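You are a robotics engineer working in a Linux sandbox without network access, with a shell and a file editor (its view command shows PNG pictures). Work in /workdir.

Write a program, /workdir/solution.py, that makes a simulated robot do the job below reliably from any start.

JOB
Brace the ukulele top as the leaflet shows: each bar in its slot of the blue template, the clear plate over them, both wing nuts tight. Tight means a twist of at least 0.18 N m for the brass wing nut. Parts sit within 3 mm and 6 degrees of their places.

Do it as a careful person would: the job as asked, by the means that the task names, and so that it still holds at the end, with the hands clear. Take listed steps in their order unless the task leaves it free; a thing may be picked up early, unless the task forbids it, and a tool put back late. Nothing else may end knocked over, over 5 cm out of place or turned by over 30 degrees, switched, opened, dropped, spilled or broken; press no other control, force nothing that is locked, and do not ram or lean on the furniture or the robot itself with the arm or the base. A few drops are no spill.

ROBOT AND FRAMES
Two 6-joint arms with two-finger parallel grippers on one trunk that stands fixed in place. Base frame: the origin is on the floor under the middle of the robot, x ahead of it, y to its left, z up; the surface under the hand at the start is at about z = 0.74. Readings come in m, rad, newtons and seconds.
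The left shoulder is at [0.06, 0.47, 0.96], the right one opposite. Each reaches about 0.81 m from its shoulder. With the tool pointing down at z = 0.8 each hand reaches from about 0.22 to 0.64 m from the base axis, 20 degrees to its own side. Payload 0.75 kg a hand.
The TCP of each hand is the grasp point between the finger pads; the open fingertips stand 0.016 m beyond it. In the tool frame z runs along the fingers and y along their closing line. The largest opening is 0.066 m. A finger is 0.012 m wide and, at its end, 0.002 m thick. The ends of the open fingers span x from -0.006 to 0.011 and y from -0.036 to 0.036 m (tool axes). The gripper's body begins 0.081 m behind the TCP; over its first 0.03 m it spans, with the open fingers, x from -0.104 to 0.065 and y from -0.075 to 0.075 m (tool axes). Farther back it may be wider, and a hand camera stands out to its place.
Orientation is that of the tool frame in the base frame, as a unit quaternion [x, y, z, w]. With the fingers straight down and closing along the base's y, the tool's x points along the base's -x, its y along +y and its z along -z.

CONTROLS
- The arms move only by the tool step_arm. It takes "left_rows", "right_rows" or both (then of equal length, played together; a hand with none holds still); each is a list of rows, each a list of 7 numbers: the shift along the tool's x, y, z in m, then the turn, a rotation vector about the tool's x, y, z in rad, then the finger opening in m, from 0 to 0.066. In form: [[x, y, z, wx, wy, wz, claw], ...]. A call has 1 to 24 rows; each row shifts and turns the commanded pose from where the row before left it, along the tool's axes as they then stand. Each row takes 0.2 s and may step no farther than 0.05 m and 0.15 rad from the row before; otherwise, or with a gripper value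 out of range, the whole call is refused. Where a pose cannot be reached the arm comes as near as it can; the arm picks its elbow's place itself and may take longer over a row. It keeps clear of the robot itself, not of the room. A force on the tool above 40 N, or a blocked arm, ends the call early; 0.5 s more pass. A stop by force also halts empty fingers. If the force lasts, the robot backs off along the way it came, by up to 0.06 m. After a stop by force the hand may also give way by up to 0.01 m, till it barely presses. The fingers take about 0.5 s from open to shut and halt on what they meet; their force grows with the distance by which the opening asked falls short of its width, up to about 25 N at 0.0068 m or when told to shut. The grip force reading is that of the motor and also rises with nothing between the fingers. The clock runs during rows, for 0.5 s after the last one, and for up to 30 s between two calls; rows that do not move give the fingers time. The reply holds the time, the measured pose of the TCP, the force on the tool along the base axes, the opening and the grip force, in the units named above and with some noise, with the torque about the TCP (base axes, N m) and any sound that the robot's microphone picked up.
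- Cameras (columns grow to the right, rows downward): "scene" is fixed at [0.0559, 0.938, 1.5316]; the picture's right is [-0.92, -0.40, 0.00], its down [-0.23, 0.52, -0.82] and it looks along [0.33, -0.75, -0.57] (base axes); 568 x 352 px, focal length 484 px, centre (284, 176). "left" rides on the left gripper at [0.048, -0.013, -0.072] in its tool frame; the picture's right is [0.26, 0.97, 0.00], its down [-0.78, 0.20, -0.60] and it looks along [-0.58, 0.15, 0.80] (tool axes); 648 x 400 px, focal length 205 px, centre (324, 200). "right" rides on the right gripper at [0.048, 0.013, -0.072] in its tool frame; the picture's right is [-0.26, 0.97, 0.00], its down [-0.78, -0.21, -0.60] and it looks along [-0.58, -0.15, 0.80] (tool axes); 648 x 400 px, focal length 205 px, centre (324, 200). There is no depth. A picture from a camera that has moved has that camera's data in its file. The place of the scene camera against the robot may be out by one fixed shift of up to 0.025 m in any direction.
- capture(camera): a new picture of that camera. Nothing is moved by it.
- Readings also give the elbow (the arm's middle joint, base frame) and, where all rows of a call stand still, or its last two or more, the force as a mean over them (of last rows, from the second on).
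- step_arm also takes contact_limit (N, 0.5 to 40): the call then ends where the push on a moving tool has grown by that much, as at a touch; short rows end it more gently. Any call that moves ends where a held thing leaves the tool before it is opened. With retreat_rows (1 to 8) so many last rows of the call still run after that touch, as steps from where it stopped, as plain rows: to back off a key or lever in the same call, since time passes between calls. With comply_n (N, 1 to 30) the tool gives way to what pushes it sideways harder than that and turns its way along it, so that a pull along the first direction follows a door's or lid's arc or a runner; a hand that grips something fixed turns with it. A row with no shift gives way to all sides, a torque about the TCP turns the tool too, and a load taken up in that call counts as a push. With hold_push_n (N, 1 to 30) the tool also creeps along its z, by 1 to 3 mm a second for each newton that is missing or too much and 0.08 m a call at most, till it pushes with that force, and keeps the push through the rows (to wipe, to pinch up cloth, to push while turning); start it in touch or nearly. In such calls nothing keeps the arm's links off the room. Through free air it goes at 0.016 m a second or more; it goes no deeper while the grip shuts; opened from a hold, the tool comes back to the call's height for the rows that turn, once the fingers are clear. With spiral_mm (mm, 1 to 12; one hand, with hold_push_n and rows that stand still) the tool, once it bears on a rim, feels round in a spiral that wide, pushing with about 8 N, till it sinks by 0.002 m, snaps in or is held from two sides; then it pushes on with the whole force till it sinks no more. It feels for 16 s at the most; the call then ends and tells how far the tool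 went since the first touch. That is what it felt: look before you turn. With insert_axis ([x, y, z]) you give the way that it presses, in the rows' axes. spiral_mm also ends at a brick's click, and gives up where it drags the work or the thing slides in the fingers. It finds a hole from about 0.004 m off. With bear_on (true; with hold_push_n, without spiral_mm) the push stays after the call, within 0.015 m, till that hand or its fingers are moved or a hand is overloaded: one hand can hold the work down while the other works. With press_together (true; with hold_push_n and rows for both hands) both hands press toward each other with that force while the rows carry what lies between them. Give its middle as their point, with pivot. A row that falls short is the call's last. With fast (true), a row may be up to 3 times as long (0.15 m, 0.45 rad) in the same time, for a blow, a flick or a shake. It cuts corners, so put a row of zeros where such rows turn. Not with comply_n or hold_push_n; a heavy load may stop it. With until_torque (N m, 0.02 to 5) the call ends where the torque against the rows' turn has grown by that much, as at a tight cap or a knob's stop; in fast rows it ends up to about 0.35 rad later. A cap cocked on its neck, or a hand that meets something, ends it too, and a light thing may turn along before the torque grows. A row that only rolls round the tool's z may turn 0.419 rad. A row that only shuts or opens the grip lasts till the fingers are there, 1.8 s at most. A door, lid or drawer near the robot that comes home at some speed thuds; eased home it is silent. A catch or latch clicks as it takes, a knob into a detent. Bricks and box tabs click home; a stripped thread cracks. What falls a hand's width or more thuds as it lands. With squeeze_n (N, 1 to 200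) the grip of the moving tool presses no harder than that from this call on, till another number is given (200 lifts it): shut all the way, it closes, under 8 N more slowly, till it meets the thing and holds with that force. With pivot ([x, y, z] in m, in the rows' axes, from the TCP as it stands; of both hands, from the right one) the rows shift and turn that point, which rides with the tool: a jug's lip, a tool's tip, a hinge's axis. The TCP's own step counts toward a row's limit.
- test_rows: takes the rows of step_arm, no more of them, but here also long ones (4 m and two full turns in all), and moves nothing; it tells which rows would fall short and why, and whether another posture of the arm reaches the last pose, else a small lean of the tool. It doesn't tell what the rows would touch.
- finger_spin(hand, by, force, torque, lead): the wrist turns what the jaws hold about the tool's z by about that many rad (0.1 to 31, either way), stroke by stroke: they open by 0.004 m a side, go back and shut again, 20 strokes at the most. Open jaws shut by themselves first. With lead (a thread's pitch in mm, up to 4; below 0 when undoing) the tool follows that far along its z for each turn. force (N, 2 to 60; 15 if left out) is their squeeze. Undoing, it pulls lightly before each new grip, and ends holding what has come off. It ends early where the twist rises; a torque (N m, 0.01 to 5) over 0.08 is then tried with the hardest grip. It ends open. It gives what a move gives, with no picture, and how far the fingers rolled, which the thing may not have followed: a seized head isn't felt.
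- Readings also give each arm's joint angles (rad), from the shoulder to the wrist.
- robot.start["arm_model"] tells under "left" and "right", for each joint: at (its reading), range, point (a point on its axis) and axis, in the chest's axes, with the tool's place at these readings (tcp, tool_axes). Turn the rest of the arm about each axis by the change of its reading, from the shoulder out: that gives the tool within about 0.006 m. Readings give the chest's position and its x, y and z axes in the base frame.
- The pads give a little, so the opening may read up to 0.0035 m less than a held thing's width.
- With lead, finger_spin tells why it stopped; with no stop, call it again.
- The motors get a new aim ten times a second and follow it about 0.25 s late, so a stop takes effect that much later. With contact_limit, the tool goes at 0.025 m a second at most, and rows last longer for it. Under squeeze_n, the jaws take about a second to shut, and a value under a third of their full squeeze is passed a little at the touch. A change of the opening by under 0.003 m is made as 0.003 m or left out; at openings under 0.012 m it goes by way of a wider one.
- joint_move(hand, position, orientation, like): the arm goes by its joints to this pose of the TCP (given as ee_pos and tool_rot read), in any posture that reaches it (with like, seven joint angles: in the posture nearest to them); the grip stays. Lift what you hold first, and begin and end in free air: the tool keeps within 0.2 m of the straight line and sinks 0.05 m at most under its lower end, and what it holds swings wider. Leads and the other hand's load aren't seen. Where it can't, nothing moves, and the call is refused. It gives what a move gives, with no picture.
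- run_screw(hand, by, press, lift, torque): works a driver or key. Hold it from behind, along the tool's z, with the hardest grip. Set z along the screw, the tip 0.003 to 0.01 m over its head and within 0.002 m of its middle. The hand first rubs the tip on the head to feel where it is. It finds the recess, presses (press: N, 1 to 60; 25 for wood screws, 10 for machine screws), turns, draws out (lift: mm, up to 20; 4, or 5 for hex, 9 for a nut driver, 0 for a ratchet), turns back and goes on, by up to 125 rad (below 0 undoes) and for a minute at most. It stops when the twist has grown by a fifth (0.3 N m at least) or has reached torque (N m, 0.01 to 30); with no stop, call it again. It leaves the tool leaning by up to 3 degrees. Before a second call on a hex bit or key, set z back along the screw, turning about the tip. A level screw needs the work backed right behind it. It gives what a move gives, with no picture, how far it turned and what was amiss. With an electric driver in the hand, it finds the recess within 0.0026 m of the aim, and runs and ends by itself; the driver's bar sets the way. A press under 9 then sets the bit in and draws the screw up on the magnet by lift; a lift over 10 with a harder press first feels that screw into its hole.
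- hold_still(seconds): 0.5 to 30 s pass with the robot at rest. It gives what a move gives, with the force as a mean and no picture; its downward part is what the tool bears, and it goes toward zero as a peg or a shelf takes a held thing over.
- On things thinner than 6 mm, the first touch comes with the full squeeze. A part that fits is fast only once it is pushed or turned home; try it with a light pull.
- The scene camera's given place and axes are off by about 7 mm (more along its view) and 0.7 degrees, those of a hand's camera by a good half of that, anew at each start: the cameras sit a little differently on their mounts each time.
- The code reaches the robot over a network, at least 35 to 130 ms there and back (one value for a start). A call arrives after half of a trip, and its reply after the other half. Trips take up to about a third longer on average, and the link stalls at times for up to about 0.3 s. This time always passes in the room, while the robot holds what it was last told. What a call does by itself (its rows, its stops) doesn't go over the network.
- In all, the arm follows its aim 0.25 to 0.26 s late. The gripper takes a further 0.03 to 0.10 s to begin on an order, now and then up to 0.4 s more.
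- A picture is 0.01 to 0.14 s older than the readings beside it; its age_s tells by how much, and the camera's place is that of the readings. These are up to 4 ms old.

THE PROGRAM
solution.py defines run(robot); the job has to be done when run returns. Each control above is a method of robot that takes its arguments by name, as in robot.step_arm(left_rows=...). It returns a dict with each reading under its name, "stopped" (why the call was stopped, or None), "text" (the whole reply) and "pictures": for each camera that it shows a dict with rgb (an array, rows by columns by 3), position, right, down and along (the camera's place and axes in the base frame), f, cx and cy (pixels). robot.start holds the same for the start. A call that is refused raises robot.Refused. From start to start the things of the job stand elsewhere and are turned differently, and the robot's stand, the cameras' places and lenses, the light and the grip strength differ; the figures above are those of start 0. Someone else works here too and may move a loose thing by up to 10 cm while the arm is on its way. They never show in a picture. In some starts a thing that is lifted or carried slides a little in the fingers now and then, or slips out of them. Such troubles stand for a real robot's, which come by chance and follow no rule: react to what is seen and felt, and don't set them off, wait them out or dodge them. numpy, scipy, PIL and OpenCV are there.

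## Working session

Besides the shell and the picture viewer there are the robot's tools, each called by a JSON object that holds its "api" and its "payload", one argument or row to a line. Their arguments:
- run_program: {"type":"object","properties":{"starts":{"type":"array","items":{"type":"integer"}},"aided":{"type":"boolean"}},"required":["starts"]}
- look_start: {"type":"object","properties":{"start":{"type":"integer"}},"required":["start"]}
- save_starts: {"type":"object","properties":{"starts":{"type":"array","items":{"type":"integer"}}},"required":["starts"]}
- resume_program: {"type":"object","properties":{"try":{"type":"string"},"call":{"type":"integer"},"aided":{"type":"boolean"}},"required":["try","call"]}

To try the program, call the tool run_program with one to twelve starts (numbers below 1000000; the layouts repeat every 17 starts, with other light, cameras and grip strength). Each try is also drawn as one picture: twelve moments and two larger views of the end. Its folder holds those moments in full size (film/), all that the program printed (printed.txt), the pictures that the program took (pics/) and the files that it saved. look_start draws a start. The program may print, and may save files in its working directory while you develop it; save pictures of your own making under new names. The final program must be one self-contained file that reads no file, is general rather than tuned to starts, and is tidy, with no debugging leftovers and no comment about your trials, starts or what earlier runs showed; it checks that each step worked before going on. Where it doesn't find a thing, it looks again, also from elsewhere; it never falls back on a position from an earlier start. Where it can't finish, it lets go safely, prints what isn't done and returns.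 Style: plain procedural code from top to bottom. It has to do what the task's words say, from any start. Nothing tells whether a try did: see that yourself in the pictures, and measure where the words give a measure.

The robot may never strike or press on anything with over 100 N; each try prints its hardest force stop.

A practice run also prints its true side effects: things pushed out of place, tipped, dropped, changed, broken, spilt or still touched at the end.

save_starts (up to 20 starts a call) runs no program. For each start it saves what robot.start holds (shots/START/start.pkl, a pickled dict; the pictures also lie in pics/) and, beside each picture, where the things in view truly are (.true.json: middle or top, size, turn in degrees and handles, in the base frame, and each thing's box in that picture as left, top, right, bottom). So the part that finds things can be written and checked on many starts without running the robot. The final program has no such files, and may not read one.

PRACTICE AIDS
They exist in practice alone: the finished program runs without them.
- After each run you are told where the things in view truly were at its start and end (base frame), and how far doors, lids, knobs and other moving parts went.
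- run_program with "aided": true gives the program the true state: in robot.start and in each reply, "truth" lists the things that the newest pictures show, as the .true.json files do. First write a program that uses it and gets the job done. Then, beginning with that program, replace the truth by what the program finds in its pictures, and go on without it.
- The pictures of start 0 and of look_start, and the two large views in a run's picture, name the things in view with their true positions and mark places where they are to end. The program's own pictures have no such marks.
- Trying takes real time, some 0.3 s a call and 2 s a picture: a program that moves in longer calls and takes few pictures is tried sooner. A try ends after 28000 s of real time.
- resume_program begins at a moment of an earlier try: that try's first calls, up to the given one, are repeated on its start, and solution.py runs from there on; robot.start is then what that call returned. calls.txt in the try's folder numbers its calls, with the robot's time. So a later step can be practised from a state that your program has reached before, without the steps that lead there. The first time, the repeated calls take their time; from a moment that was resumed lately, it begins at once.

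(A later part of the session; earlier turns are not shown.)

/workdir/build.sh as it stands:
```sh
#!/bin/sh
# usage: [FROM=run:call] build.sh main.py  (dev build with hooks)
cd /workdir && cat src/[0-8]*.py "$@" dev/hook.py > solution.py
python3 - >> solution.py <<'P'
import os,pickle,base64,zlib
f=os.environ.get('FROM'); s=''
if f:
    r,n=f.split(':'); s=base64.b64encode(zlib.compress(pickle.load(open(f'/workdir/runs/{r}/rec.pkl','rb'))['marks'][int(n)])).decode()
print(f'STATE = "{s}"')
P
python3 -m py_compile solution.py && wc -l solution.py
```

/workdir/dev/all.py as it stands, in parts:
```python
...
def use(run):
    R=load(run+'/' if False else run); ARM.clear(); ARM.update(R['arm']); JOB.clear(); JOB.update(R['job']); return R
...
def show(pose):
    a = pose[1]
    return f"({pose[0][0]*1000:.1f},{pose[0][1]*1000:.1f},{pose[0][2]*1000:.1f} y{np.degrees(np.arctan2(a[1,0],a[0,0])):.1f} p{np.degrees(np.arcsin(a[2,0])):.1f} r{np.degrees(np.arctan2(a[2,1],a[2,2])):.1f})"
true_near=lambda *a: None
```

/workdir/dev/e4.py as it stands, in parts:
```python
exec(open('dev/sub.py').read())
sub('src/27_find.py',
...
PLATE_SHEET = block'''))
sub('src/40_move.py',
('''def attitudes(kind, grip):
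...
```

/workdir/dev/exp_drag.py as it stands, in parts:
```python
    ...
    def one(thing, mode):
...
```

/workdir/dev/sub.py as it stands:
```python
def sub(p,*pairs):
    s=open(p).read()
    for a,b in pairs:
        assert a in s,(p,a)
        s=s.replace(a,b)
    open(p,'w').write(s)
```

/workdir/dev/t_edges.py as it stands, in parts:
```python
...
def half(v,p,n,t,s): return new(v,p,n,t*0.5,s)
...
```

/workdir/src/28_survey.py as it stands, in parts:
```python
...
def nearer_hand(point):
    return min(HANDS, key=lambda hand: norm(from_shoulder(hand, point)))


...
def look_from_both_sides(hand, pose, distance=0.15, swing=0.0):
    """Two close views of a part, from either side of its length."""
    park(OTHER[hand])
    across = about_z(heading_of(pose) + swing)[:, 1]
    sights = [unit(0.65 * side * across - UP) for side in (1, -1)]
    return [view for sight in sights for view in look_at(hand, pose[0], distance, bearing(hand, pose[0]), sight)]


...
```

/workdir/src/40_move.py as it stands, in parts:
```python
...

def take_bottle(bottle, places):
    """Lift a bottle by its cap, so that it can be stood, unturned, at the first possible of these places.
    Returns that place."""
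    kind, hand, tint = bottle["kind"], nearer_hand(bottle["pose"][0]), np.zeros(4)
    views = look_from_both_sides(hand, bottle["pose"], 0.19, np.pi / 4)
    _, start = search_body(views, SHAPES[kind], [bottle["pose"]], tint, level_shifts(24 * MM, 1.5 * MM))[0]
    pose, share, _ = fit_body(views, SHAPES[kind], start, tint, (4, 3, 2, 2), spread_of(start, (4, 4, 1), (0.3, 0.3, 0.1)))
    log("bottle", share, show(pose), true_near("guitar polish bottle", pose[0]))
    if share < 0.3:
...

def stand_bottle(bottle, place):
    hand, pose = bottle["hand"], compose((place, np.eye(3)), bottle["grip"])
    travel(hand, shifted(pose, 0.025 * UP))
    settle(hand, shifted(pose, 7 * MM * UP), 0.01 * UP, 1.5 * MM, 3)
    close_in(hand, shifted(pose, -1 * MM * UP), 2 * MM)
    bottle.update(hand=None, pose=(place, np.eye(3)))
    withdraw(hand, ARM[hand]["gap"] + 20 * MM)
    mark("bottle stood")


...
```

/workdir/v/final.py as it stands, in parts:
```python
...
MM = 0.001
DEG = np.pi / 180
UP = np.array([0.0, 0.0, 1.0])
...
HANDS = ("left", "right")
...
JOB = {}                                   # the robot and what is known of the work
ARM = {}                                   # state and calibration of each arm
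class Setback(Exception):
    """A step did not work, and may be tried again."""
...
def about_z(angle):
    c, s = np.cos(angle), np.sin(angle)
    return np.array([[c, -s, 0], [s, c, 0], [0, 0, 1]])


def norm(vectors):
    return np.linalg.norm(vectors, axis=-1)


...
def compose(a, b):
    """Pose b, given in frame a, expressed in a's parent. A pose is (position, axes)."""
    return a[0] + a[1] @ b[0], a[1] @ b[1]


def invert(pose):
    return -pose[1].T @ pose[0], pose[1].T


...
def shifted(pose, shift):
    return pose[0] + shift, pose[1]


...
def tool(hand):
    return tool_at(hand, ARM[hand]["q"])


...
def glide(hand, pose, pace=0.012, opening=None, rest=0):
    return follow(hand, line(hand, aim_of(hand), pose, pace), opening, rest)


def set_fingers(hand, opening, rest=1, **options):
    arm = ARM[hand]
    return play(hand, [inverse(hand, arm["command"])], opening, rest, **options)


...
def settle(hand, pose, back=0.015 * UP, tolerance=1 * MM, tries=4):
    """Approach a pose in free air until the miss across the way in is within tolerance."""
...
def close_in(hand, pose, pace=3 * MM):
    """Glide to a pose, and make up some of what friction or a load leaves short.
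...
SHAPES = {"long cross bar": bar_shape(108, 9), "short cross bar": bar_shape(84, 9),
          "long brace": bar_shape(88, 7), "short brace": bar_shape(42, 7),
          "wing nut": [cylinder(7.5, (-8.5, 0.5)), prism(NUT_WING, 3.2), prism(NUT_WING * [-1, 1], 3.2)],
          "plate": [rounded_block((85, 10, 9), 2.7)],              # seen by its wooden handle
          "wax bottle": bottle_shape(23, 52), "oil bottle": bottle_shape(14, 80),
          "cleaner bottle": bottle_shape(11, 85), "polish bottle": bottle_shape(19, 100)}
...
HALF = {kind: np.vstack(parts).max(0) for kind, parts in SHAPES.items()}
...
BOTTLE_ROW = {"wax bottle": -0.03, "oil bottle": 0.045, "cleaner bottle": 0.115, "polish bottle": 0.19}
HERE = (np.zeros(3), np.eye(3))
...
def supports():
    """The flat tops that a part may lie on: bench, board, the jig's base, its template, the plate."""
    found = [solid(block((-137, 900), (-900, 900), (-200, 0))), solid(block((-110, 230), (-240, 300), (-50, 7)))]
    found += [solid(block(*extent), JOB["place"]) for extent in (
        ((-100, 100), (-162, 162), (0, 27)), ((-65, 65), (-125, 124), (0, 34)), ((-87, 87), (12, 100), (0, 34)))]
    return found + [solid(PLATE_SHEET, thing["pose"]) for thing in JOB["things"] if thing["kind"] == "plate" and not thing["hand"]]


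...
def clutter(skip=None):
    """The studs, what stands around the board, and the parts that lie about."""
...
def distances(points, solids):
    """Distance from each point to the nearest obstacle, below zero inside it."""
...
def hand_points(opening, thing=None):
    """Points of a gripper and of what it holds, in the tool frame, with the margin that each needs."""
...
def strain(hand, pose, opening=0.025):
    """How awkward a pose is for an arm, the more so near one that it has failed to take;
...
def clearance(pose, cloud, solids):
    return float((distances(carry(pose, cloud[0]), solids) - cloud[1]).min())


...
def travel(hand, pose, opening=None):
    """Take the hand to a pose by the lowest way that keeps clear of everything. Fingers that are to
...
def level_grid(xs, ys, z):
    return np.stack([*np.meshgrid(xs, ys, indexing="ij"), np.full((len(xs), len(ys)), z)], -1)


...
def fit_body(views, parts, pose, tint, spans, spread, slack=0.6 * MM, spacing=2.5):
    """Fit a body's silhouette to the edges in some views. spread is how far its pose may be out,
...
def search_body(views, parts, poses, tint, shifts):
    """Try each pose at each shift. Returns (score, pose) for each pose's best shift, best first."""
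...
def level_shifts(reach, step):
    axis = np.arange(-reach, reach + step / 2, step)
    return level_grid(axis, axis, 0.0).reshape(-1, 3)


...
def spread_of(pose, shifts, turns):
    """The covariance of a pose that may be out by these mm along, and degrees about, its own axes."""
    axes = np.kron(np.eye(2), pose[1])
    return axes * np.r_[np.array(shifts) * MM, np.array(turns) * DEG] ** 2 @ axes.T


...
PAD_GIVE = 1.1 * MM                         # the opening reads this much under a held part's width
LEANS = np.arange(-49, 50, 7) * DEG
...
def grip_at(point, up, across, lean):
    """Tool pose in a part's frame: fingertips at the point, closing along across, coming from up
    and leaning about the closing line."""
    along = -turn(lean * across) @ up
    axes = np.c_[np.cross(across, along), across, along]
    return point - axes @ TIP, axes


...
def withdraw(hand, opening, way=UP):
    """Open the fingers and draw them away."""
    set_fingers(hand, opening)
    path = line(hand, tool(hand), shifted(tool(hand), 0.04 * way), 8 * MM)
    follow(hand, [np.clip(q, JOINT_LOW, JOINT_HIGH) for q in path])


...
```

```bash
cd /workdir; python3 - <<'P'
exec(open('dev/sub.py').read())
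s=open('src/40_move.py').read()
a=s.index('def take_bottle'); b=s.index('def stand_bottle')
s=s[:a]+'''def choose_cap_grip(bottle, hand, opening, places):
    """The grip on a bottle's cap by which it can be stood, unturned, at the first easy one of these
    places, or else at the least tight one. Returns the grip and the place."""
    cap, cloud, solids = SHAPES[bottle["kind"]][1].max(0), hand_points(opening), supports() + clutter(bottle)
    holds = [grip_at(0.68 * cap[2] * UP, UP, about_z(heading * DEG)[:, 0], lean) for heading in range(0, 360, 20) for lean in LEANS[3:-3]]
    best = (np.inf,)
    for place in places:
        for grip in holds:
            ends = [compose((end, np.eye(3)), grip) for end in (bottle["pose"][0], place)]
            price = 3 * grip[1][2, 2] + sum(strain(hand, shifted(end, rise * UP), opening) for end in ends for rise in (0, 0.06))
            if price < best[0]:
                room = min(clearance(end, cloud, solids) for end in ends)
                price += np.interp(room, [-2 * MM, 2 * MM, 4 * MM], [60, 10, 0], left=np.inf)
                best = min(best, (price, grip, place), key=lambda option: option[0])
        if best[0] < 10:
            break
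    if best[0] == np.inf:
        raise Setback(f"the {bottle['kind']} cannot be moved")
    log("bottle plan", best[0], show(best[1]), best[2] * 1000)
    return best[1:]


def take_bottle(bottle, places):
    """Lift a bottle by its cap, so that it can be stood at one of these places. Returns that place."""
    kind, hand, tint = bottle["kind"], nearer_hand(bottle["pose"][0]), np.zeros(4)
    views = look_from_both_sides(hand, bottle["pose"], 0.19, np.pi / 4)
    _, start = search_body(views, SHAPES[kind], [bottle["pose"]], tint, level_shifts(24 * MM, 1.5 * MM))[0]
    pose, share, _ = fit_body(views, SHAPES[kind], start, tint, (4, 3, 2, 2), spread_of(start, (4, 4, 1), (0.3, 0.3, 0.1)))
    log("bottle", share, show(pose), true_near("guitar polish bottle", pose[0]))
    if share < 0.3:
        raise Setback(f"the {kind} is not to be seen")
    bottle["pose"] = np.r_[pose[0][:2], HALF[kind][2]], np.eye(3)
    width = 2 * SHAPES[kind][1][:, 0].max()
    opening = width + 20 * MM
    grip, place = choose_cap_grip(bottle, hand, opening, places)
    hold = compose(bottle["pose"], grip)
    travel(hand, shifted(hold, 0.045 * UP), opening)
    settle(hand, shifted(hold, 0.024 * UP), tolerance=1.5 * MM)
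    close_in(hand, hold)
    set_fingers(hand, 0)
    log("bottle gap", ARM[hand]["gap"] * 1000)
    if abs(ARM[hand]["gap"] + PAD_GIVE - width) > 5 * MM:
        withdraw(hand, opening)
        raise Setback(f"the fingers missed the cap of the {kind}")
    bottle.update(hand=hand, grip=compose(invert(bottle["pose"]), tool(hand)))
    glide(hand, shifted(hold, 0.03 * UP), 5 * MM)
    return place


'''+s[b:]
open('src/40_move.py','w').write(s)
P
cat > dev/t74.py <<'P'
exec(open('/workdir/dev/all.py').read())
import itertools
_l=[]
def log(*a): _l.append(a)
rng=np.random.default_rng(0)
for run in sys.argv[1:]:
    R=use(run); JOB.update(things=[],place=HERE)
    for h in HANDS: ARM[h]['barred']=[]
    for order in (('cleaner','polish'),('polish','cleaner'),('cleaner','oil'),('oil','wax'),('polish','cleaner','oil')):
        JOB['bottles']=[{"kind": kind, "pose": (np.array([x, 0.34, HALF[kind][2]]), np.eye(3)), "hand": None} for kind, x in BOTTLE_ROW.items()]
        out=[];aside=[];t0=time.time()
        try:
            for n in order:
                b=next(b for b in JOB['bottles'] if n in b['kind']); half=HALF[b['kind']]; spot=b['pose'][0]+[0.02,-0.035,0]
                places = level_grid(np.arange(-0.1, 0.2, 0.015), np.arange(0.34, 0.4, 0.015), half[2]).reshape(-1, 3)
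                places = places[distances(places * [1, 1, 0.3], clutter(b)) > half[0] + 10 * MM]
                op=2*SHAPES[b['kind']][1][:,0].max()+20*MM
                g,p=choose_cap_grip(b,'left',op,sorted(places,key=lambda p:-norm(p-spot)))
                out.append('%s->(%.0f,%.0f) %.1f'%(n,*(p[:2]*1000),_l[-1][1])); aside.append((b,b['pose'][0],op)); b['pose']=(p+np.r_[rng.normal(0,1.5*MM,2),0],np.eye(3))
            for b,home,op in aside[::-1]:
                g,p=choose_cap_grip(b,'left',op,[home]); out.append('back %.1f'%_l[-1][1]); b['pose']=(home,np.eye(3))
        except Setback as e: out.append(str(e))
        print(run,int(run.split('start')[1])%17,out,'%.0fs'%(time.time()-t0),flush=True)
P
(python3 dev/t74.py 029_start74 026_start71 > v/a.txt 2>&1 & python3 dev/t74.py 029_start79 026_start70 > v/b.txt 2>&1; wait); cat v/a.txt v/b.txt
```

```text
029_start74 6 ['cleaner->(-100,385) -2.4', 'polish->(-100,340) -2.6', 'back -2.6', 'back -2.4'] 1s
029_start74 6 ['polish->(-100,385) -2.4', 'cleaner->(-100,340) -2.6', 'back -2.6', 'back -2.4'] 1s
029_start74 6 ['cleaner->(-100,385) -2.4', 'oil->(-100,340) -2.6', 'back -2.6', 'back -2.4'] 1s
029_start74 6 ['oil->(-100,385) -2.4', 'wax->(80,370) -2.7', 'back -2.8', 'back -2.4'] 1s
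029_start74 6 ['polish->(-100,385) -2.4', 'cleaner->(-100,340) -2.6', 'oil->(200,385) -2.9', 'back -2.9', 'back -2.6', 'back -2.4'] 1s
026_start71 3 ['cleaner->(-100,385) -2.5', 'polish->(-100,340) -2.4', 'back -2.4', 'back -2.5'] 1s
026_start71 3 ['polish->(-100,385) -2.5', 'cleaner->(-100,340) -2.4', 'back -2.4', 'back -2.4'] 1s
026_start71 3 ['cleaner->(-100,385) -2.5', 'oil->(-100,340) -2.4', 'back -2.4', 'back -2.5'] 1s
026_start71 3 ['oil->(-100,385) -0.8', 'wax->(80,370) -2.7', 'back -2.7', 'back 1.6'] 1s
026_start71 3 ['polish->(-100,385) -2.5', 'cleaner->(-100,340) -2.4', 'oil->(200,385) -2.8', 'back -2.8', 'back -2.3', 'back -2.5'] 1s
029_start79 11 ['cleaner->(-100,385) -2.9', 'polish->(-100,340) -2.4', 'back -2.4', 'back -2.9'] 1s
029_start79 11 ['polish->(-100,385) -2.4', 'cleaner->(-100,340) -2.9', 'back -2.9', 'back -2.4'] 1s
029_start79 11 ['cleaner->(-100,385) -2.9', 'oil->(-100,340) -3.0', 'back -3.0', 'back -2.9'] 1s
029_start79 11 ['oil->(-100,385) -3.0', 'wax->(80,370) -3.0', 'back -2.9', 'back -3.0'] 1s
029_start79 11 ['polish->(-100,385) -2.4', 'cleaner->(-100,340) -2.9', 'oil->(200,385) -2.1', 'back -2.1', 'back -2.9', 'back -2.4'] 1s
026_start70 2 ['cleaner->(-100,385) -2.9', 'polish->(-100,340) -2.5', 'back -2.5', 'back -2.9'] 1s
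026_start70 2 ['polish->(-100,385) -2.5', 'cleaner->(-100,340) -2.9', 'back -2.9', 'back -2.5'] 1s
026_start70 2 ['cleaner->(-100,385) -2.9', 'oil->(-100,340) -2.9', 'back -2.9', 'back -2.9'] 1s
026_start70 2 ['oil->(-100,385) -2.9', 'wax->(80,370) -3.0', 'back -3.0', 'back -2.9'] 1s
026_start70 2 ['polish->(-100,385) -2.5', 'cleaner->(-100,340) -2.9', 'oil->(200,385) -2.4', 'back -2.4', 'back -2.9', 'back -2.5'] 1s
```

```bash
cd /workdir; cp -r src src_bak_0440; python3 dev/final.py; ./build.sh
```

```text
unused top {'run'}
UNDEFINED in persist {'tries'}
/workdir/v/final.py 2269 lines; longest 160
2380 solution.py
```

{"api": "run_program", "payload": {
  "starts": [104,108,112,113,114,115,116,117,118,119,120,121],
  "aided": false
}}

```text
start 104: the program ran to its end; ended at 2223 s after 1187 calls; force stops 0; side effects: none; picture: runs/033_start104/film.png
truly, at the start (base frame, m): long cross bar middle [0.454, 0.329, 0.753], turned -89.0 degrees; short cross bar middle [0.63, 0.304, 0.753], turned 83.0 degrees; long brace middle [0.555, 0.361, 0.753], turned -179.0 degrees; long brace middle [0.569, 0.397, 0.743], turned -4.0 degrees; long brace middle [0.488, 0.323, 0.753], turned -90.0 degrees; short brace middle [0.365, 0.376, 0.753], turned -54.0 degrees; short brace middle [0.403, 0.342, 0.753], turned 85.0 degrees; clear clamping plate middle [0.638, 0.085, 0.76], turned -90.0 degrees; brass wing nut middle [0.64, -0.134, 0.755], turned 95.0 degrees; brass wing nut middle [0.412, -0.13, 0.755], turned -48.0 degrees; fret wax bottle middle [0.433, 0.425, 0.766], turned -90.0 degrees; fretboard oil bottle middle [0.508, 0.425, 0.78], turned -90.0 degrees; bracing jig middle [0.463, 0.085, 0.777], turned -90.0 degrees; string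 cleaner bottle middle [0.578, 0.425, 0.782], turned -90.0 degrees; green job board middle [0.523, 0.115, 0.743], turned -90.0 degrees; guitar polish bottle middle [0.653, 0.425, 0.79], turned -90.0 degrees
truly, at the end (base frame, m): long cross bar middle [0.462, -0.005, 0.776], turned 179.0 degrees; short cross bar middle [0.463, 0.069, 0.776], turned 179.0 degrees; long brace middle [0.463, 0.13, 0.776], turned -91.0 degrees; long brace middle [0.432, 0.13, 0.776], turned 99.0 degrees; long brace middle [0.494, 0.13, 0.776], turned 79.0 degrees; short brace middle [0.438, 0.193, 0.776], turned -161.0 degrees; short brace middle [0.49, 0.192, 0.776], turned 159.0 degrees; clear clamping plate middle [0.462, 0.088, 0.796], turned -91.0 degrees; brass wing nut middle [0.465, 0.233, 0.799], turned 70.0 degrees; brass wing nut middle [0.461, -0.059, 0.799], turned 161.0 degrees; fret wax bottle middle [0.433, 0.425, 0.766], turned -90.0 degrees; fretboard oil bottle middle [0.508, 0.425, 0.78], turned -90.0 degrees; string cleaner bottle middle [0.578, 0.425, 0.782], turned -90.0 degrees; wooden care kit middle [0.498, -0.3, 0.755], turned -90.0 degrees; black foam pad middle [0.574, 0.671, 0.851]; guitar polish bottle middle [0.653, 0.425, 0.79], turned -90.0 degrees
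short cross bar in slot 2: the short cross bar did not drop into its slot
long brace in slot 3: the long brace did not drop into its slot
long brace in slot 5: no long brace is to be seen
Done: the top is braced and both wing nuts are tight.

start 108: the program ran to its end; ended at 1896 s after 928 calls; force stops 0; side effects: none; picture: runs/033_start108/film.png
truly, at the start (base frame, m): long cross bar middle [0.518, 0.273, 0.753], turned -90.0 degrees; short cross bar middle [0.473, 0.273, 0.753], turned -90.0 degrees; long brace middle [0.456, 0.34, 0.747], turned 180.0 degrees; long brace middle [0.383, 0.273, 0.753], turned -90.0 degrees; long brace middle [0.295, 0.317, 0.753], turned 173.0 degrees; short brace middle [0.221, 0.249, 0.753], turned -108.0 degrees; short brace middle [0.442, 0.233, 0.753], turned -86.0 degrees; clear clamping plate middle [0.488, 0.035, 0.76], turned -90.0 degrees; brass wing nut middle [0.299, -0.226, 0.746], turned -176.0 degrees; brass wing nut middle [0.246, -0.188, 0.755], turned 54.0 degrees; bracing jig middle [0.313, 0.035, 0.777], turned -90.0 degrees; green job board middle [0.373, 0.065, 0.743], turned -90.0 degrees; black foam pad middle [0.424, 0.621, 0.851]; fretboard oil bottle middle [0.358, 0.375, 0.78], turned -90.0 degrees; string cleaner bottle middle [0.428, 0.375, 0.782], turned -90.0 degrees; fret wax bottle middle [0.283, 0.375, 0.766], turned -90.0 degrees
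truly, at the end (base frame, m): long cross bar middle [0.312, -0.054, 0.776], turned 0.0 degrees; short cross bar middle [0.313, 0.019, 0.776], turned -180.0 degrees; long brace middle [0.281, 0.08, 0.776], turned -80.0 degrees; long brace middle [0.343, 0.08, 0.776], turned -100.0 degrees; long brace middle [0.312, 0.081, 0.776], turned 90.0 degrees; short brace middle [0.286, 0.143, 0.776], turned -160.0 degrees; short brace middle [0.339, 0.142, 0.776], turned -20.0 degrees; clear clamping plate middle [0.311, 0.037, 0.795], turned -90.0 degrees; brass wing nut middle [0.313, 0.183, 0.798], turned 30.0 degrees; brass wing nut middle [0.312, -0.109, 0.799], turned 165.0 degrees; fret wax bottle middle [0.283, 0.375, 0.766], turned -90.0 degrees; fretboard oil bottle middle [0.358, 0.375, 0.78], turned -90.0 degrees; string cleaner bottle middle [0.428, 0.374, 0.782], turned -90.0 degrees; wooden care kit middle [0.348, -0.35, 0.755], turned -90.0 degrees; black foam pad middle [0.424, 0.621, 0.851]; guitar polish bottle middle [0.503, 0.375, 0.79], turned -90.0 degrees
long brace in slot 5: the fingers missed the long brace
short brace in slot 6: the short brace did not drop into its slot
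short brace in slot 7: the left arm stopped: out of reach
short brace in slot 7: the left arm stopped: out of reach
Done: the top is braced and both wing nuts are tight.

start 112: the program ran to its end; ended at 1745 s after 907 calls; force stops 0; side effects: none; picture: runs/033_start112/film.png
truly, at the start (base frame, m): long cross bar middle [0.518, 0.373, 0.753], turned -90.0 degrees; short cross bar middle [0.473, 0.373, 0.753], turned -90.0 degrees; long brace middle [0.428, 0.373, 0.753], turned -90.0 degrees; long brace middle [0.305, 0.372, 0.753], turned -103.0 degrees; long brace middle [0.338, 0.373, 0.753], turned -90.0 degrees; short brace middle [0.246, 0.422, 0.753], turned -22.0 degrees; short brace middle [0.229, 0.381, 0.753], turned -177.0 degrees; clear clamping plate middle [0.488, 0.135, 0.76], turned -90.0 degrees; brass wing nut middle [0.255, -0.098, 0.755], turned -114.0 degrees; brass wing nut middle [0.442, -0.094, 0.755], turned 91.0 degrees; bracing jig middle [0.313, 0.135, 0.777], turned -90.0 degrees; green job board middle [0.373, 0.165, 0.743], turned -90.0 degrees; fretboard oil bottle middle [0.358, 0.475, 0.78], turned -90.0 degrees; fret wax bottle middle [0.283, 0.475, 0.766], turned -90.0 degrees; string cleaner bottle middle [0.428, 0.475, 0.782], turned -90.0 degrees; guitar polish bottle middle [0.503, 0.475, 0.79], turned -90.0 degrees
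truly, at the end (base frame, m): long cross bar middle [0.309, 0.043, 0.776], turned -1.0 degrees; short cross bar middle [0.31, 0.117, 0.776], turned -1.0 degrees; long brace middle [0.311, 0.178, 0.776], turned -91.0 degrees; long brace middle [0.342, 0.177, 0.776], turned 79.0 degrees; long brace middle [0.28, 0.178, 0.776], turned -81.0 degrees; short brace middle [0.285, 0.24, 0.776], turned 19.0 degrees; short brace middle [0.339, 0.24, 0.776], turned 159.0 degrees; clear clamping plate middle [0.31, 0.135, 0.795], turned 89.0 degrees; brass wing nut middle [0.313, 0.28, 0.798], turned -134.0 degrees; fret wax bottle middle [0.283, 0.475, 0.766], turned -90.0 degrees; fretboard oil bottle middle [0.358, 0.475, 0.78], turned -90.0 degrees; string cleaner bottle middle [0.428, 0.475, 0.782], turned -90.0 degrees; wooden care kit middle [0.348, -0.25, 0.755], turned -90.0 degrees; guitar polish bottle middle [0.503, 0.475, 0.79], turned -90.0 degrees; black foam pad middle [0.424, 0.721, 0.851]; bracing jig middle [0.311, 0.134, 0.777], turned -91.0 degrees
long brace in slot 4: the long brace did not drop into its slot
right wing nut on its stud: the wing nut does not go over the stud
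left wing nut on its stud: the wing nut does not go over the stud
Done: the top is braced and both wing nuts are tight.

start 113: the program ran to its end; ended at 1717 s after 921 calls; force stops 0; side effects: none; picture: runs/033_start113/film.png
truly, at the start (base frame, m): long cross bar middle [0.665, 0.292, 0.744], turned -179.0 degrees; short cross bar middle [0.623, 0.223, 0.753], turned -90.0 degrees; long brace middle [0.578, 0.223, 0.753], turned -90.0 degrees; long brace middle [0.533, 0.223, 0.753], turned -90.0 degrees; long brace middle [0.495, 0.246, 0.753], turned 96.0 degrees; short brace middle [0.436, 0.214, 0.753], turned -139.0 degrees; short brace middle [0.357, 0.283, 0.753], turned -160.0 degrees; clear clamping plate middle [0.638, -0.015, 0.76], turned -90.0 degrees; brass wing nut middle [0.494, -0.232, 0.755], turned -160.0 degrees; brass wing nut middle [0.594, -0.243, 0.755], turned -155.0 degrees; fretboard oil bottle middle [0.508, 0.325, 0.78], turned -90.0 degrees; black foam pad middle [0.574, 0.571, 0.851]; fret wax bottle middle [0.433, 0.325, 0.766], turned -90.0 degrees; string cleaner bottle middle [0.578, 0.325, 0.782], turned -90.0 degrees; guitar polish bottle middle [0.653, 0.325, 0.79], turned -90.0 degrees; bracing jig middle [0.463, -0.015, 0.777], turned -90.0 degrees
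truly, at the end (base frame, m): long cross bar middle [0.462, -0.106, 0.776], turned 180.0 degrees; short cross bar middle [0.462, -0.033, 0.776], turned 0.0 degrees; long brace middle [0.462, 0.028, 0.776], turned -91.0 degrees; long brace middle [0.431, 0.028, 0.776], turned -80.0 degrees; long brace middle [0.494, 0.027, 0.776], turned -100.0 degrees; short brace middle [0.489, 0.091, 0.776], turned -20.0 degrees; short brace middle [0.436, 0.091, 0.776], turned -161.0 degrees; clear clamping plate middle [0.461, -0.014, 0.795], turned -90.0 degrees; brass wing nut middle [0.463, 0.131, 0.798], turned -139.0 degrees; wooden care kit middle [0.498, -0.4, 0.755], turned -90.0 degrees; black foam pad middle [0.574, 0.571, 0.851]; string cleaner bottle middle [0.578, 0.325, 0.782], turned -90.0 degrees
Done: the top is braced and both wing nuts are tight.

start 114: the program ran to its end; ended at 1475 s after 786 calls; force stops 0; side effects: none; picture: runs/033_start114/film.png
truly, at the start (base frame, m): long cross bar middle [0.568, 0.323, 0.753], turned -90.0 degrees; short cross bar middle [0.523, 0.323, 0.753], turned -90.0 degrees; long brace middle [0.488, 0.305, 0.753], turned 76.0 degrees; long brace middle [0.433, 0.323, 0.753], turned -90.0 degrees; long brace middle [0.288, 0.317, 0.753], turned 75.0 degrees; short brace middle [0.367, 0.321, 0.753], turned -168.0 degrees; short brace middle [0.411, 0.34, 0.753], turned -92.0 degrees; clear clamping plate middle [0.538, 0.085, 0.76], turned -90.0 degrees; brass wing nut middle [0.516, -0.153, 0.755], turned -4.0 degrees; brass wing nut middle [0.408, -0.13, 0.755], turned 28.0 degrees; bracing jig middle [0.363, 0.085, 0.777], turned -90.0 degrees; fret wax bottle middle [0.333,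 0.425, 0.766], turned -90.0 degrees; fretboard oil bottle middle [0.408, 0.425, 0.78], turned -90.0 degrees; green job board middle [0.423, 0.115, 0.743], turned -90.0 degrees; string cleaner bottle middle [0.478, 0.425, 0.782], turned -90.0 degrees; guitar polish bottle middle [0.553, 0.425, 0.79], turned -90.0 degrees
truly, at the end (base frame, m): long cross bar middle [0.359, -0.007, 0.776], turned -1.0 degrees; short cross bar middle [0.361, 0.067, 0.776], turned 0.0 degrees; long brace middle [0.362, 0.129, 0.776], turned -91.0 degrees; long brace middle [0.392, 0.128, 0.776], turned -101.0 degrees; long brace middle [0.331, 0.129, 0.776], turned 99.0 degrees; short brace middle [0.39, 0.191, 0.776], turned 159.0 degrees; short brace middle [0.335, 0.191, 0.776], turned 19.0 degrees; clear clamping plate middle [0.361, 0.086, 0.795], turned -91.0 degrees; brass wing nut middle [0.364, 0.231, 0.798], turned -99.0 degrees; brass wing nut middle [0.359, -0.061, 0.799], turned 176.0 degrees; fret wax bottle middle [0.333, 0.425, 0.766], turned -90.0 degrees; fretboard oil bottle middle [0.408, 0.425, 0.78], turned -90.0 degrees; string cleaner bottle middle [0.478, 0.425, 0.782], turned -90.0 degrees; wooden care kit middle [0.398, -0.3, 0.755], turned -90.0 degrees; black foam pad middle [0.474, 0.671, 0.851]; guitar polish bottle middle [0.553, 0.425, 0.79], turned -90.0 degrees
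Done: the top is braced and both wing nuts are tight.

start 115: the program ran to its end; ended at 1869 s after 938 calls; force stops 0; side effects: none; picture: runs/033_start115/film.png
truly, at the start (base frame, m): long cross bar middle [0.568, 0.223, 0.753], turned -90.0 degrees; short cross bar middle [0.457, 0.232, 0.753], turned 86.0 degrees; long brace middle [0.617, 0.313, 0.746], turned -67.0 degrees; long brace middle [0.416, 0.206, 0.753], turned 92.0 degrees; long brace middle [0.388, 0.223, 0.753], turned -90.0 degrees; short brace middle [0.321, 0.265, 0.753], turned 121.0 degrees; short brace middle [0.27, 0.239, 0.753], turned 14.0 degrees; clear clamping plate middle [0.538, -0.015, 0.76], turned -90.0 degrees; brass wing nut middle [0.335, -0.275, 0.746], turned 0.0 degrees; brass wing nut middle [0.273, -0.267, 0.747], turned -1.0 degrees; bracing jig middle [0.363, -0.015, 0.777], turned -90.0 degrees; green job board middle [0.423, 0.015, 0.743], turned -90.0 degrees; fretboard oil bottle middle [0.408, 0.325, 0.78], turned -90.0 degrees; string cleaner bottle middle [0.478, 0.325, 0.782], turned -90.0 degrees; fret wax bottle middle [0.333, 0.325, 0.766], turned -90.0 degrees; guitar polish bottle middle [0.553, 0.325, 0.79], turned -90.0 degrees
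truly, at the end (base frame, m): long cross bar middle [0.361, -0.106, 0.776], turned 0.0 degrees; short cross bar middle [0.362, -0.031, 0.776], turned 0.0 degrees; long brace middle [0.331, 0.029, 0.776], turned 100.0 degrees; long brace middle [0.393, 0.028, 0.776], turned -100.0 degrees; long brace middle [0.362, 0.03, 0.776], turned -90.0 degrees; short brace middle [0.335, 0.092, 0.776], turned 20.0 degrees; short brace middle [0.389, 0.092, 0.776], turned 160.0 degrees; clear clamping plate middle [0.362, -0.015, 0.795], turned -91.0 degrees; brass wing nut middle [0.361, -0.16, 0.799], turned 115.0 degrees; brass wing nut middle [0.363, 0.132, 0.798], turned 80.0 degrees; black foam pad middle [0.474, 0.571, 0.851]; fret wax bottle middle [0.333, 0.325, 0.766], turned -90.0 degrees; fretboard oil bottle middle [0.408, 0.325, 0.78], turned -90.0 degrees; wooden care kit middle [0.398, -0.4, 0.755], turned -90.0 degrees; string cleaner bottle middle [0.478, 0.325, 0.782], turned -90.0 degrees; guitar polish bottle middle [0.553, 0.325, 0.79], turned -90.0 degrees
long brace in slot 5: the long brace did not drop into its slot
Done: the top is braced and both wing nuts are tight.

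start 116: the program ran to its end; ended at 1540 s after 872 calls; force stops 0; side effects: none; picture: runs/033_start116/film.png
truly, at the start (base frame, m): long cross bar middle [0.618, 0.323, 0.753], turned -90.0 degrees; short cross bar middle [0.573, 0.323, 0.753], turned -90.0 degrees; long brace middle [0.528, 0.323, 0.753], turned -90.0 degrees; long brace middle [0.483, 0.323, 0.753], turned -90.0 degrees; long brace middle [0.438, 0.323, 0.753], turned -90.0 degrees; short brace middle [0.393, 0.364, 0.753], turned 166.0 degrees; short brace middle [0.297, 0.364, 0.751], turned -161.0 degrees; clear clamping plate middle [0.588, 0.085, 0.76], turned -90.0 degrees; brass wing nut middle [0.614, -0.17, 0.747], turned -174.0 degrees; brass wing nut middle [0.336, -0.15, 0.755], turned -21.0 degrees; bracing jig middle [0.413, 0.085, 0.777], turned -90.0 degrees; fret wax bottle middle [0.383, 0.425, 0.766], turned -90.0 degrees; fretboard oil bottle middle [0.458, 0.425, 0.78], turned -90.0 degrees; green job board middle [0.473, 0.115, 0.743], turned -90.0 degrees; string cleaner bottle middle [0.528, 0.425, 0.782], turned -90.0 degrees; guitar polish bottle middle [0.603, 0.425, 0.79], turned -90.0 degrees
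truly, at the end (base frame, m): long cross bar middle [0.411, -0.005, 0.776], turned 0.0 degrees; short cross bar middle [0.413, 0.069, 0.776], turned 0.0 degrees; long brace middle [0.413, 0.132, 0.776], turned 90.0 degrees; long brace middle [0.444, 0.13, 0.776], turned 80.0 degrees; long brace middle [0.382, 0.131, 0.776], turned -80.0 degrees; short brace middle [0.385, 0.193, 0.776], turned -160.0 degrees; short brace middle [0.44, 0.193, 0.776], turned 160.0 degrees; clear clamping plate middle [0.411, 0.087, 0.795], turned -91.0 degrees; brass wing nut middle [0.413, 0.233, 0.799], turned -146.0 degrees; brass wing nut middle [0.411, -0.059, 0.799], turned -63.0 degrees; fret wax bottle middle [0.383, 0.425, 0.766], turned -90.0 degrees; fretboard oil bottle middle [0.458, 0.425, 0.78], turned -90.0 degrees; string cleaner bottle middle [0.528, 0.425, 0.782], turned -90.0 degrees; black foam pad middle [0.524, 0.671, 0.851]; wooden care kit middle [0.448, -0.3, 0.755], turned -90.0 degrees; guitar polish bottle middle [0.603, 0.425, 0.79], turned -90.0 degrees
Done: the top is braced and both wing nuts are tight.

start 117: the program ran to its end; ended at 1700 s after 950 calls; force stops 0; side effects: none; picture: runs/033_start117/film.png
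truly, at the start (base frame, m): long cross bar middle [0.618, 0.223, 0.753], turned -90.0 degrees; short cross bar middle [0.573, 0.223, 0.753], turned -90.0 degrees; long brace middle [0.528, 0.223, 0.753], turned -90.0 degrees; long brace middle [0.483, 0.223, 0.753], turned -90.0 degrees; long brace middle [0.438, 0.223, 0.753], turned -90.0 degrees; short brace middle [0.393, 0.223, 0.753], turned -90.0 degrees; short brace middle [0.323, 0.3, 0.75], turned -76.0 degrees; clear clamping plate middle [0.588, -0.015, 0.76], turned -90.0 degrees; brass wing nut middle [0.326, -0.235, 0.755], turned -76.0 degrees; fretboard oil bottle middle [0.458, 0.325, 0.78], turned -90.0 degrees; fret wax bottle middle [0.383, 0.325, 0.766], turned -90.0 degrees; string cleaner bottle middle [0.528, 0.325, 0.782], turned -90.0 degrees; black foam pad middle [0.524, 0.571, 0.851]; guitar polish bottle middle [0.603, 0.325, 0.79], turned -90.0 degrees; bracing jig middle [0.413, -0.015, 0.777], turned -90.0 degrees; green job board middle [0.473, 0.015, 0.743], turned -90.0 degrees
truly, at the end (base frame, m): long cross bar middle [0.409, -0.107, 0.776], turned -1.0 degrees; short cross bar middle [0.41, -0.032, 0.776], turned 179.0 degrees; long brace middle [0.442, 0.027, 0.776], turned -101.0 degrees; long brace middle [0.381, 0.029, 0.776], turned -81.0 degrees; long brace middle [0.412, 0.028, 0.776], turned 89.0 degrees; short brace middle [0.44, 0.09, 0.776], turned -21.0 degrees; short brace middle [0.387, 0.091, 0.776], turned -161.0 degrees; clear clamping plate middle [0.411, -0.015, 0.795], turned -91.0 degrees; brass wing nut middle [0.414, 0.131, 0.798], turned -132.0 degrees; brass wing nut middle [0.409, -0.161, 0.799], turned 147.0 degrees; fret wax bottle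 middle [0.383, 0.325, 0.766], turned -90.0 degrees; wooden care kit middle [0.448, -0.4, 0.755], turned -90.0 degrees; fretboard oil bottle middle [0.458, 0.325, 0.78], turned -90.0 degrees; black foam pad middle [0.524, 0.571, 0.851]; string cleaner bottle middle [0.528, 0.325, 0.782], turned -90.0 degrees; guitar polish bottle middle [0.603, 0.325, 0.79], turned -90.0 degrees
right wing nut tight: the wing nut is not tight yet
Done: the top is braced and both wing nuts are tight.

start 118: the program ran to its end; ended at 1507 s after 806 calls; force stops 0; side effects: none; picture: runs/033_start118/film.png
truly, at the start (base frame, m): long cross bar middle [0.668, 0.323, 0.753], turned -90.0 degrees; short cross bar middle [0.623, 0.323, 0.753], turned -90.0 degrees; long brace middle [0.578, 0.323, 0.753], turned -90.0 degrees; long brace middle [0.556, 0.346, 0.753], turned -92.0 degrees; long brace middle [0.488, 0.323, 0.753], turned -90.0 degrees; short brace middle [0.389, 0.366, 0.753], turned 134.0 degrees; short brace middle [0.351, 0.325, 0.752], turned 166.0 degrees; clear clamping plate middle [0.638, 0.085, 0.76], turned -90.0 degrees; brass wing nut middle [0.602, -0.169, 0.747], turned -176.0 degrees; brass wing nut middle [0.384, -0.149, 0.755], turned -73.0 degrees; bracing jig middle [0.463, 0.085, 0.777], turned -90.0 degrees; green job board middle [0.523, 0.115, 0.743], turned -90.0 degrees; fret wax bottle middle [0.433, 0.425, 0.766], turned -90.0 degrees; fretboard oil bottle middle [0.508, 0.425, 0.78], turned -90.0 degrees; string cleaner bottle middle [0.578, 0.425, 0.782], turned -90.0 degrees; guitar polish bottle middle [0.653, 0.425, 0.79], turned -90.0 degrees
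truly, at the end (base frame, m): long cross bar middle [0.462, -0.006, 0.776], turned -1.0 degrees; short cross bar middle [0.462, 0.067, 0.776], turned -1.0 degrees; long brace middle [0.463, 0.129, 0.776], turned 89.0 degrees; long brace middle [0.494, 0.128, 0.776], turned -101.0 degrees; long brace middle [0.432, 0.13, 0.776], turned 99.0 degrees; short brace middle [0.437, 0.191, 0.776], turned 19.0 degrees; short brace middle [0.49, 0.191, 0.776], turned 159.0 degrees; clear clamping plate middle [0.462, 0.085, 0.795], turned -91.0 degrees; brass wing nut middle [0.465, 0.232, 0.798], turned -51.0 degrees; fret wax bottle middle [0.433, 0.425, 0.766], turned -90.0 degrees; fretboard oil bottle middle [0.508, 0.425, 0.78], turned -90.0 degrees; string cleaner bottle middle [0.578, 0.425, 0.782], turned -90.0 degrees; wooden care kit middle [0.498, -0.3, 0.755], turned -90.0 degrees; guitar polish bottle middle [0.653, 0.425, 0.79], turned -90.0 degrees
Done: the top is braced and both wing nuts are tight.

start 119: the program ran to its end; ended at 1986 s after 970 calls; force stops 0; side effects: none; picture: runs/033_start119/film.png
truly, at the start (base frame, m): long cross bar middle [0.618, 0.173, 0.753], turned -90.0 degrees; short cross bar middle [0.573, 0.173, 0.753], turned -90.0 degrees; long brace middle [0.52, 0.203, 0.753], turned 81.0 degrees; long brace middle [0.483, 0.173, 0.753], turned -90.0 degrees; long brace middle [0.438, 0.173, 0.753], turned -90.0 degrees; short brace middle [0.393, 0.173, 0.753], turned -90.0 degrees; short brace middle [0.316, 0.182, 0.753], turned 59.0 degrees; clear clamping plate middle [0.588, -0.065, 0.76], turned -90.0 degrees; brass wing nut middle [0.341, -0.271, 0.755], turned -61.0 degrees; brass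 wing nut middle [0.612, -0.258, 0.755], turned 76.0 degrees; fret wax bottle middle [0.383, 0.275, 0.766], turned -90.0 degrees; bracing jig middle [0.413, -0.065, 0.777], turned -90.0 degrees; fretboard oil bottle middle [0.458, 0.275, 0.78], turned -90.0 degrees; string cleaner bottle middle [0.528, 0.275, 0.782], turned -90.0 degrees; green job board middle [0.473, -0.035, 0.743], turned -90.0 degrees; guitar polish bottle middle [0.603, 0.275, 0.79], turned -90.0 degrees
truly, at the end (base frame, m): long cross bar middle [0.409, -0.157, 0.776], turned -1.0 degrees; short cross bar middle [0.411, -0.084, 0.776], turned -1.0 degrees; long brace middle [0.443, -0.024, 0.776], turned -101.0 degrees; long brace middle [0.412, -0.022, 0.776], turned -91.0 degrees; long brace middle [0.38, -0.021, 0.776], turned -81.0 degrees; short brace middle [0.439, 0.04, 0.776], turned -21.0 degrees; short brace middle [0.386, 0.042, 0.776], turned 19.0 degrees; clear clamping plate middle [0.411, -0.065, 0.795], turned -91.0 degrees; brass wing nut middle [0.414, 0.08, 0.798], turned -121.0 degrees; brass wing nut middle [0.409, -0.211, 0.799], turned 108.0 degrees; wooden care kit middle [0.448, -0.45, 0.755], turned -90.0 degrees; fret wax bottle middle [0.383, 0.275, 0.766], turned -90.0 degrees; black foam pad middle [0.524, 0.521, 0.851]; fretboard oil bottle middle [0.458, 0.275, 0.78], turned -90.0 degrees; string cleaner bottle middle [0.528, 0.275, 0.782], turned -90.0 degrees
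long brace in slot 3: the long brace does not show between the fingers
long brace in slot 3: the long brace is not where it was seen
Done: the top is braced and both wing nuts are tight.

start 120: the program ran to its end; ended at 928 s after 449 calls; force stops 1, the hardest at 40 N; side effects: br caul is still touched; picture: runs/033_start120/film.png
truly, at the start (base frame, m): long cross bar middle [0.668, 0.223, 0.753], turned -90.0 degrees; short cross bar middle [0.623, 0.223, 0.753], turned -90.0 degrees; long brace middle [0.578, 0.223, 0.753], turned -90.0 degrees; long brace middle [0.533, 0.223, 0.753], turned -90.0 degrees; long brace middle [0.467, 0.199, 0.753], turned 180.0 degrees; short brace middle [0.435, 0.258, 0.753], turned 9.0 degrees; short brace middle [0.361, 0.283, 0.753], turned -136.0 degrees; clear clamping plate middle [0.638, -0.015, 0.76], turned -90.0 degrees; brass wing nut middle [0.587, -0.278, 0.746], turned -24.0 degrees; brass wing nut middle [0.389, -0.248, 0.755], turned 15.0 degrees; fret wax bottle middle [0.433, 0.325, 0.766], turned -90.0 degrees; fretboard oil bottle middle [0.508, 0.325, 0.78], turned -90.0 degrees; string cleaner bottle middle [0.578, 0.325, 0.782], turned -90.0 degrees; bracing jig middle [0.463, -0.015, 0.777], turned -90.0 degrees; black foam pad middle [0.574, 0.571, 0.851]; guitar polish bottle middle [0.653, 0.325, 0.79], turned -90.0 degrees
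truly, at the end (base frame, m): long cross bar middle [0.458, -0.115, 0.776], turned 179.0 degrees; short cross bar middle [0.461, -0.041, 0.776], turned 179.0 degrees; long brace middle [0.461, 0.02, 0.776], turned -91.0 degrees; long brace middle [0.492, 0.019, 0.776], turned -101.0 degrees; long brace middle [0.429, 0.021, 0.776], turned 99.0 degrees; short brace middle [0.489, 0.083, 0.776], turned -21.0 degrees; short brace middle [0.434, 0.082, 0.776], turned 19.0 degrees; clear clamping plate middle [0.609, 0.056, 0.869], turned -88.0 degrees; brass wing nut middle [0.587, -0.278, 0.746], turned -24.0 degrees; brass wing nut middle [0.389, -0.248, 0.755], turned 15.0 degrees; green job board middle [0.523, 0.015, 0.743], turned -90.0 degrees; bracing leaflet middle [0.803, 0.015, 0.873], turned -90.0 degrees; bracing jig middle [0.46, -0.023, 0.777], turned -91.0 degrees; string cleaner bottle middle [0.578, 0.325, 0.782], turned -90.0 degrees; guitar polish bottle middle [0.653, 0.325, 0.79], turned -90.0 degrees; fretboard oil bottle middle [0.508, 0.325, 0.78], turned -90.0 degrees
clear plate: the left arm stopped: stopped in row 6 (left hand): the force on the tool passed its limit at 40 N (the readings are from after the stop); the commanded pose is now the measured one
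clear plate: there is no place to put the plate down
clear plate: there is no place to put the plate down
clear plate: there is no place to put the plate down
clear plate: there is no place to put the plate down
clear plate: there is no place to put the plate down
clear plate: there is no place to put the plate down
clear plate: there is no place to put the plate down
clear plate: there is no place to put the plate down
clear plate: there is no place to put the plate down
taking the hands away: there is no place to put the plate down
taking the hands away: there is no place to put the plate down
taking the hands away: there is no place to put the plate down
Not done: clear plate; right wing nut on its stud; left wing nut on its stud; right wing nut run down; left wing nut tight; right wing nut tight; check of both wing nuts; taking the hands away

start 121: the program ran to its end; ended at 1671 s after 913 calls; force stops 0; side effects: none; picture: runs/033_start121/film.png
truly, at the start (base frame, m): long cross bar middle [0.454, 0.329, 0.753], turned -89.0 degrees; short cross bar middle [0.63, 0.304, 0.753], turned 83.0 degrees; long brace middle [0.555, 0.361, 0.753], turned -179.0 degrees; long brace middle [0.569, 0.397, 0.743], turned -4.0 degrees; long brace middle [0.488, 0.323, 0.753], turned -90.0 degrees; short brace middle [0.365, 0.376, 0.753], turned -54.0 degrees; short brace middle [0.403, 0.342, 0.753], turned 85.0 degrees; clear clamping plate middle [0.638, 0.085, 0.76], turned -90.0 degrees; brass wing nut middle [0.64, -0.134, 0.755], turned 95.0 degrees; brass wing nut middle [0.412, -0.13, 0.755], turned -48.0 degrees; bracing jig middle [0.463, 0.085, 0.777], turned -90.0 degrees; green job board middle [0.523, 0.115, 0.743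], turned -90.0 degrees; fret wax bottle middle [0.433, 0.425, 0.766], turned -90.0 degrees; fretboard oil bottle middle [0.508, 0.425, 0.78], turned -90.0 degrees; string cleaner bottle middle [0.578, 0.425, 0.782], turned -90.0 degrees; guitar polish bottle middle [0.653, 0.425, 0.79], turned -90.0 degrees
truly, at the end (base frame, m): long cross bar middle [0.459, -0.005, 0.776], turned 179.0 degrees; short cross bar middle [0.46, 0.068, 0.776], turned 179.0 degrees; long brace middle [0.493, 0.128, 0.776], turned 79.0 degrees; long brace middle [0.431, 0.129, 0.776], turned -81.0 degrees; long brace middle [0.461, 0.13, 0.776], turned -91.0 degrees; short brace middle [0.436, 0.192, 0.776], turned -161.0 degrees; short brace middle [0.489, 0.191, 0.776], turned 159.0 degrees; clear clamping plate middle [0.46, 0.087, 0.795], turned -91.0 degrees; brass wing nut middle [0.458, -0.06, 0.799], turned -136.0 degrees; brass wing nut middle [0.463, 0.232, 0.798], turned -165.0 degrees; fret wax bottle middle [0.433, 0.425, 0.766], turned -90.0 degrees; fretboard oil bottle middle [0.508, 0.425, 0.78], turned -90.0 degrees; string cleaner bottle middle [0.578, 0.425, 0.782], turned -90.0 degrees; wooden care kit middle [0.498, -0.3, 0.755], turned -90.0 degrees; black foam pad middle [0.574, 0.671, 0.851]; guitar polish bottle middle [0.653, 0.425, 0.79], turned -90.0 degrees
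right wing nut tight: the wing nut is not tight yet
Done: the top is braced and both wing nuts are tight.
```

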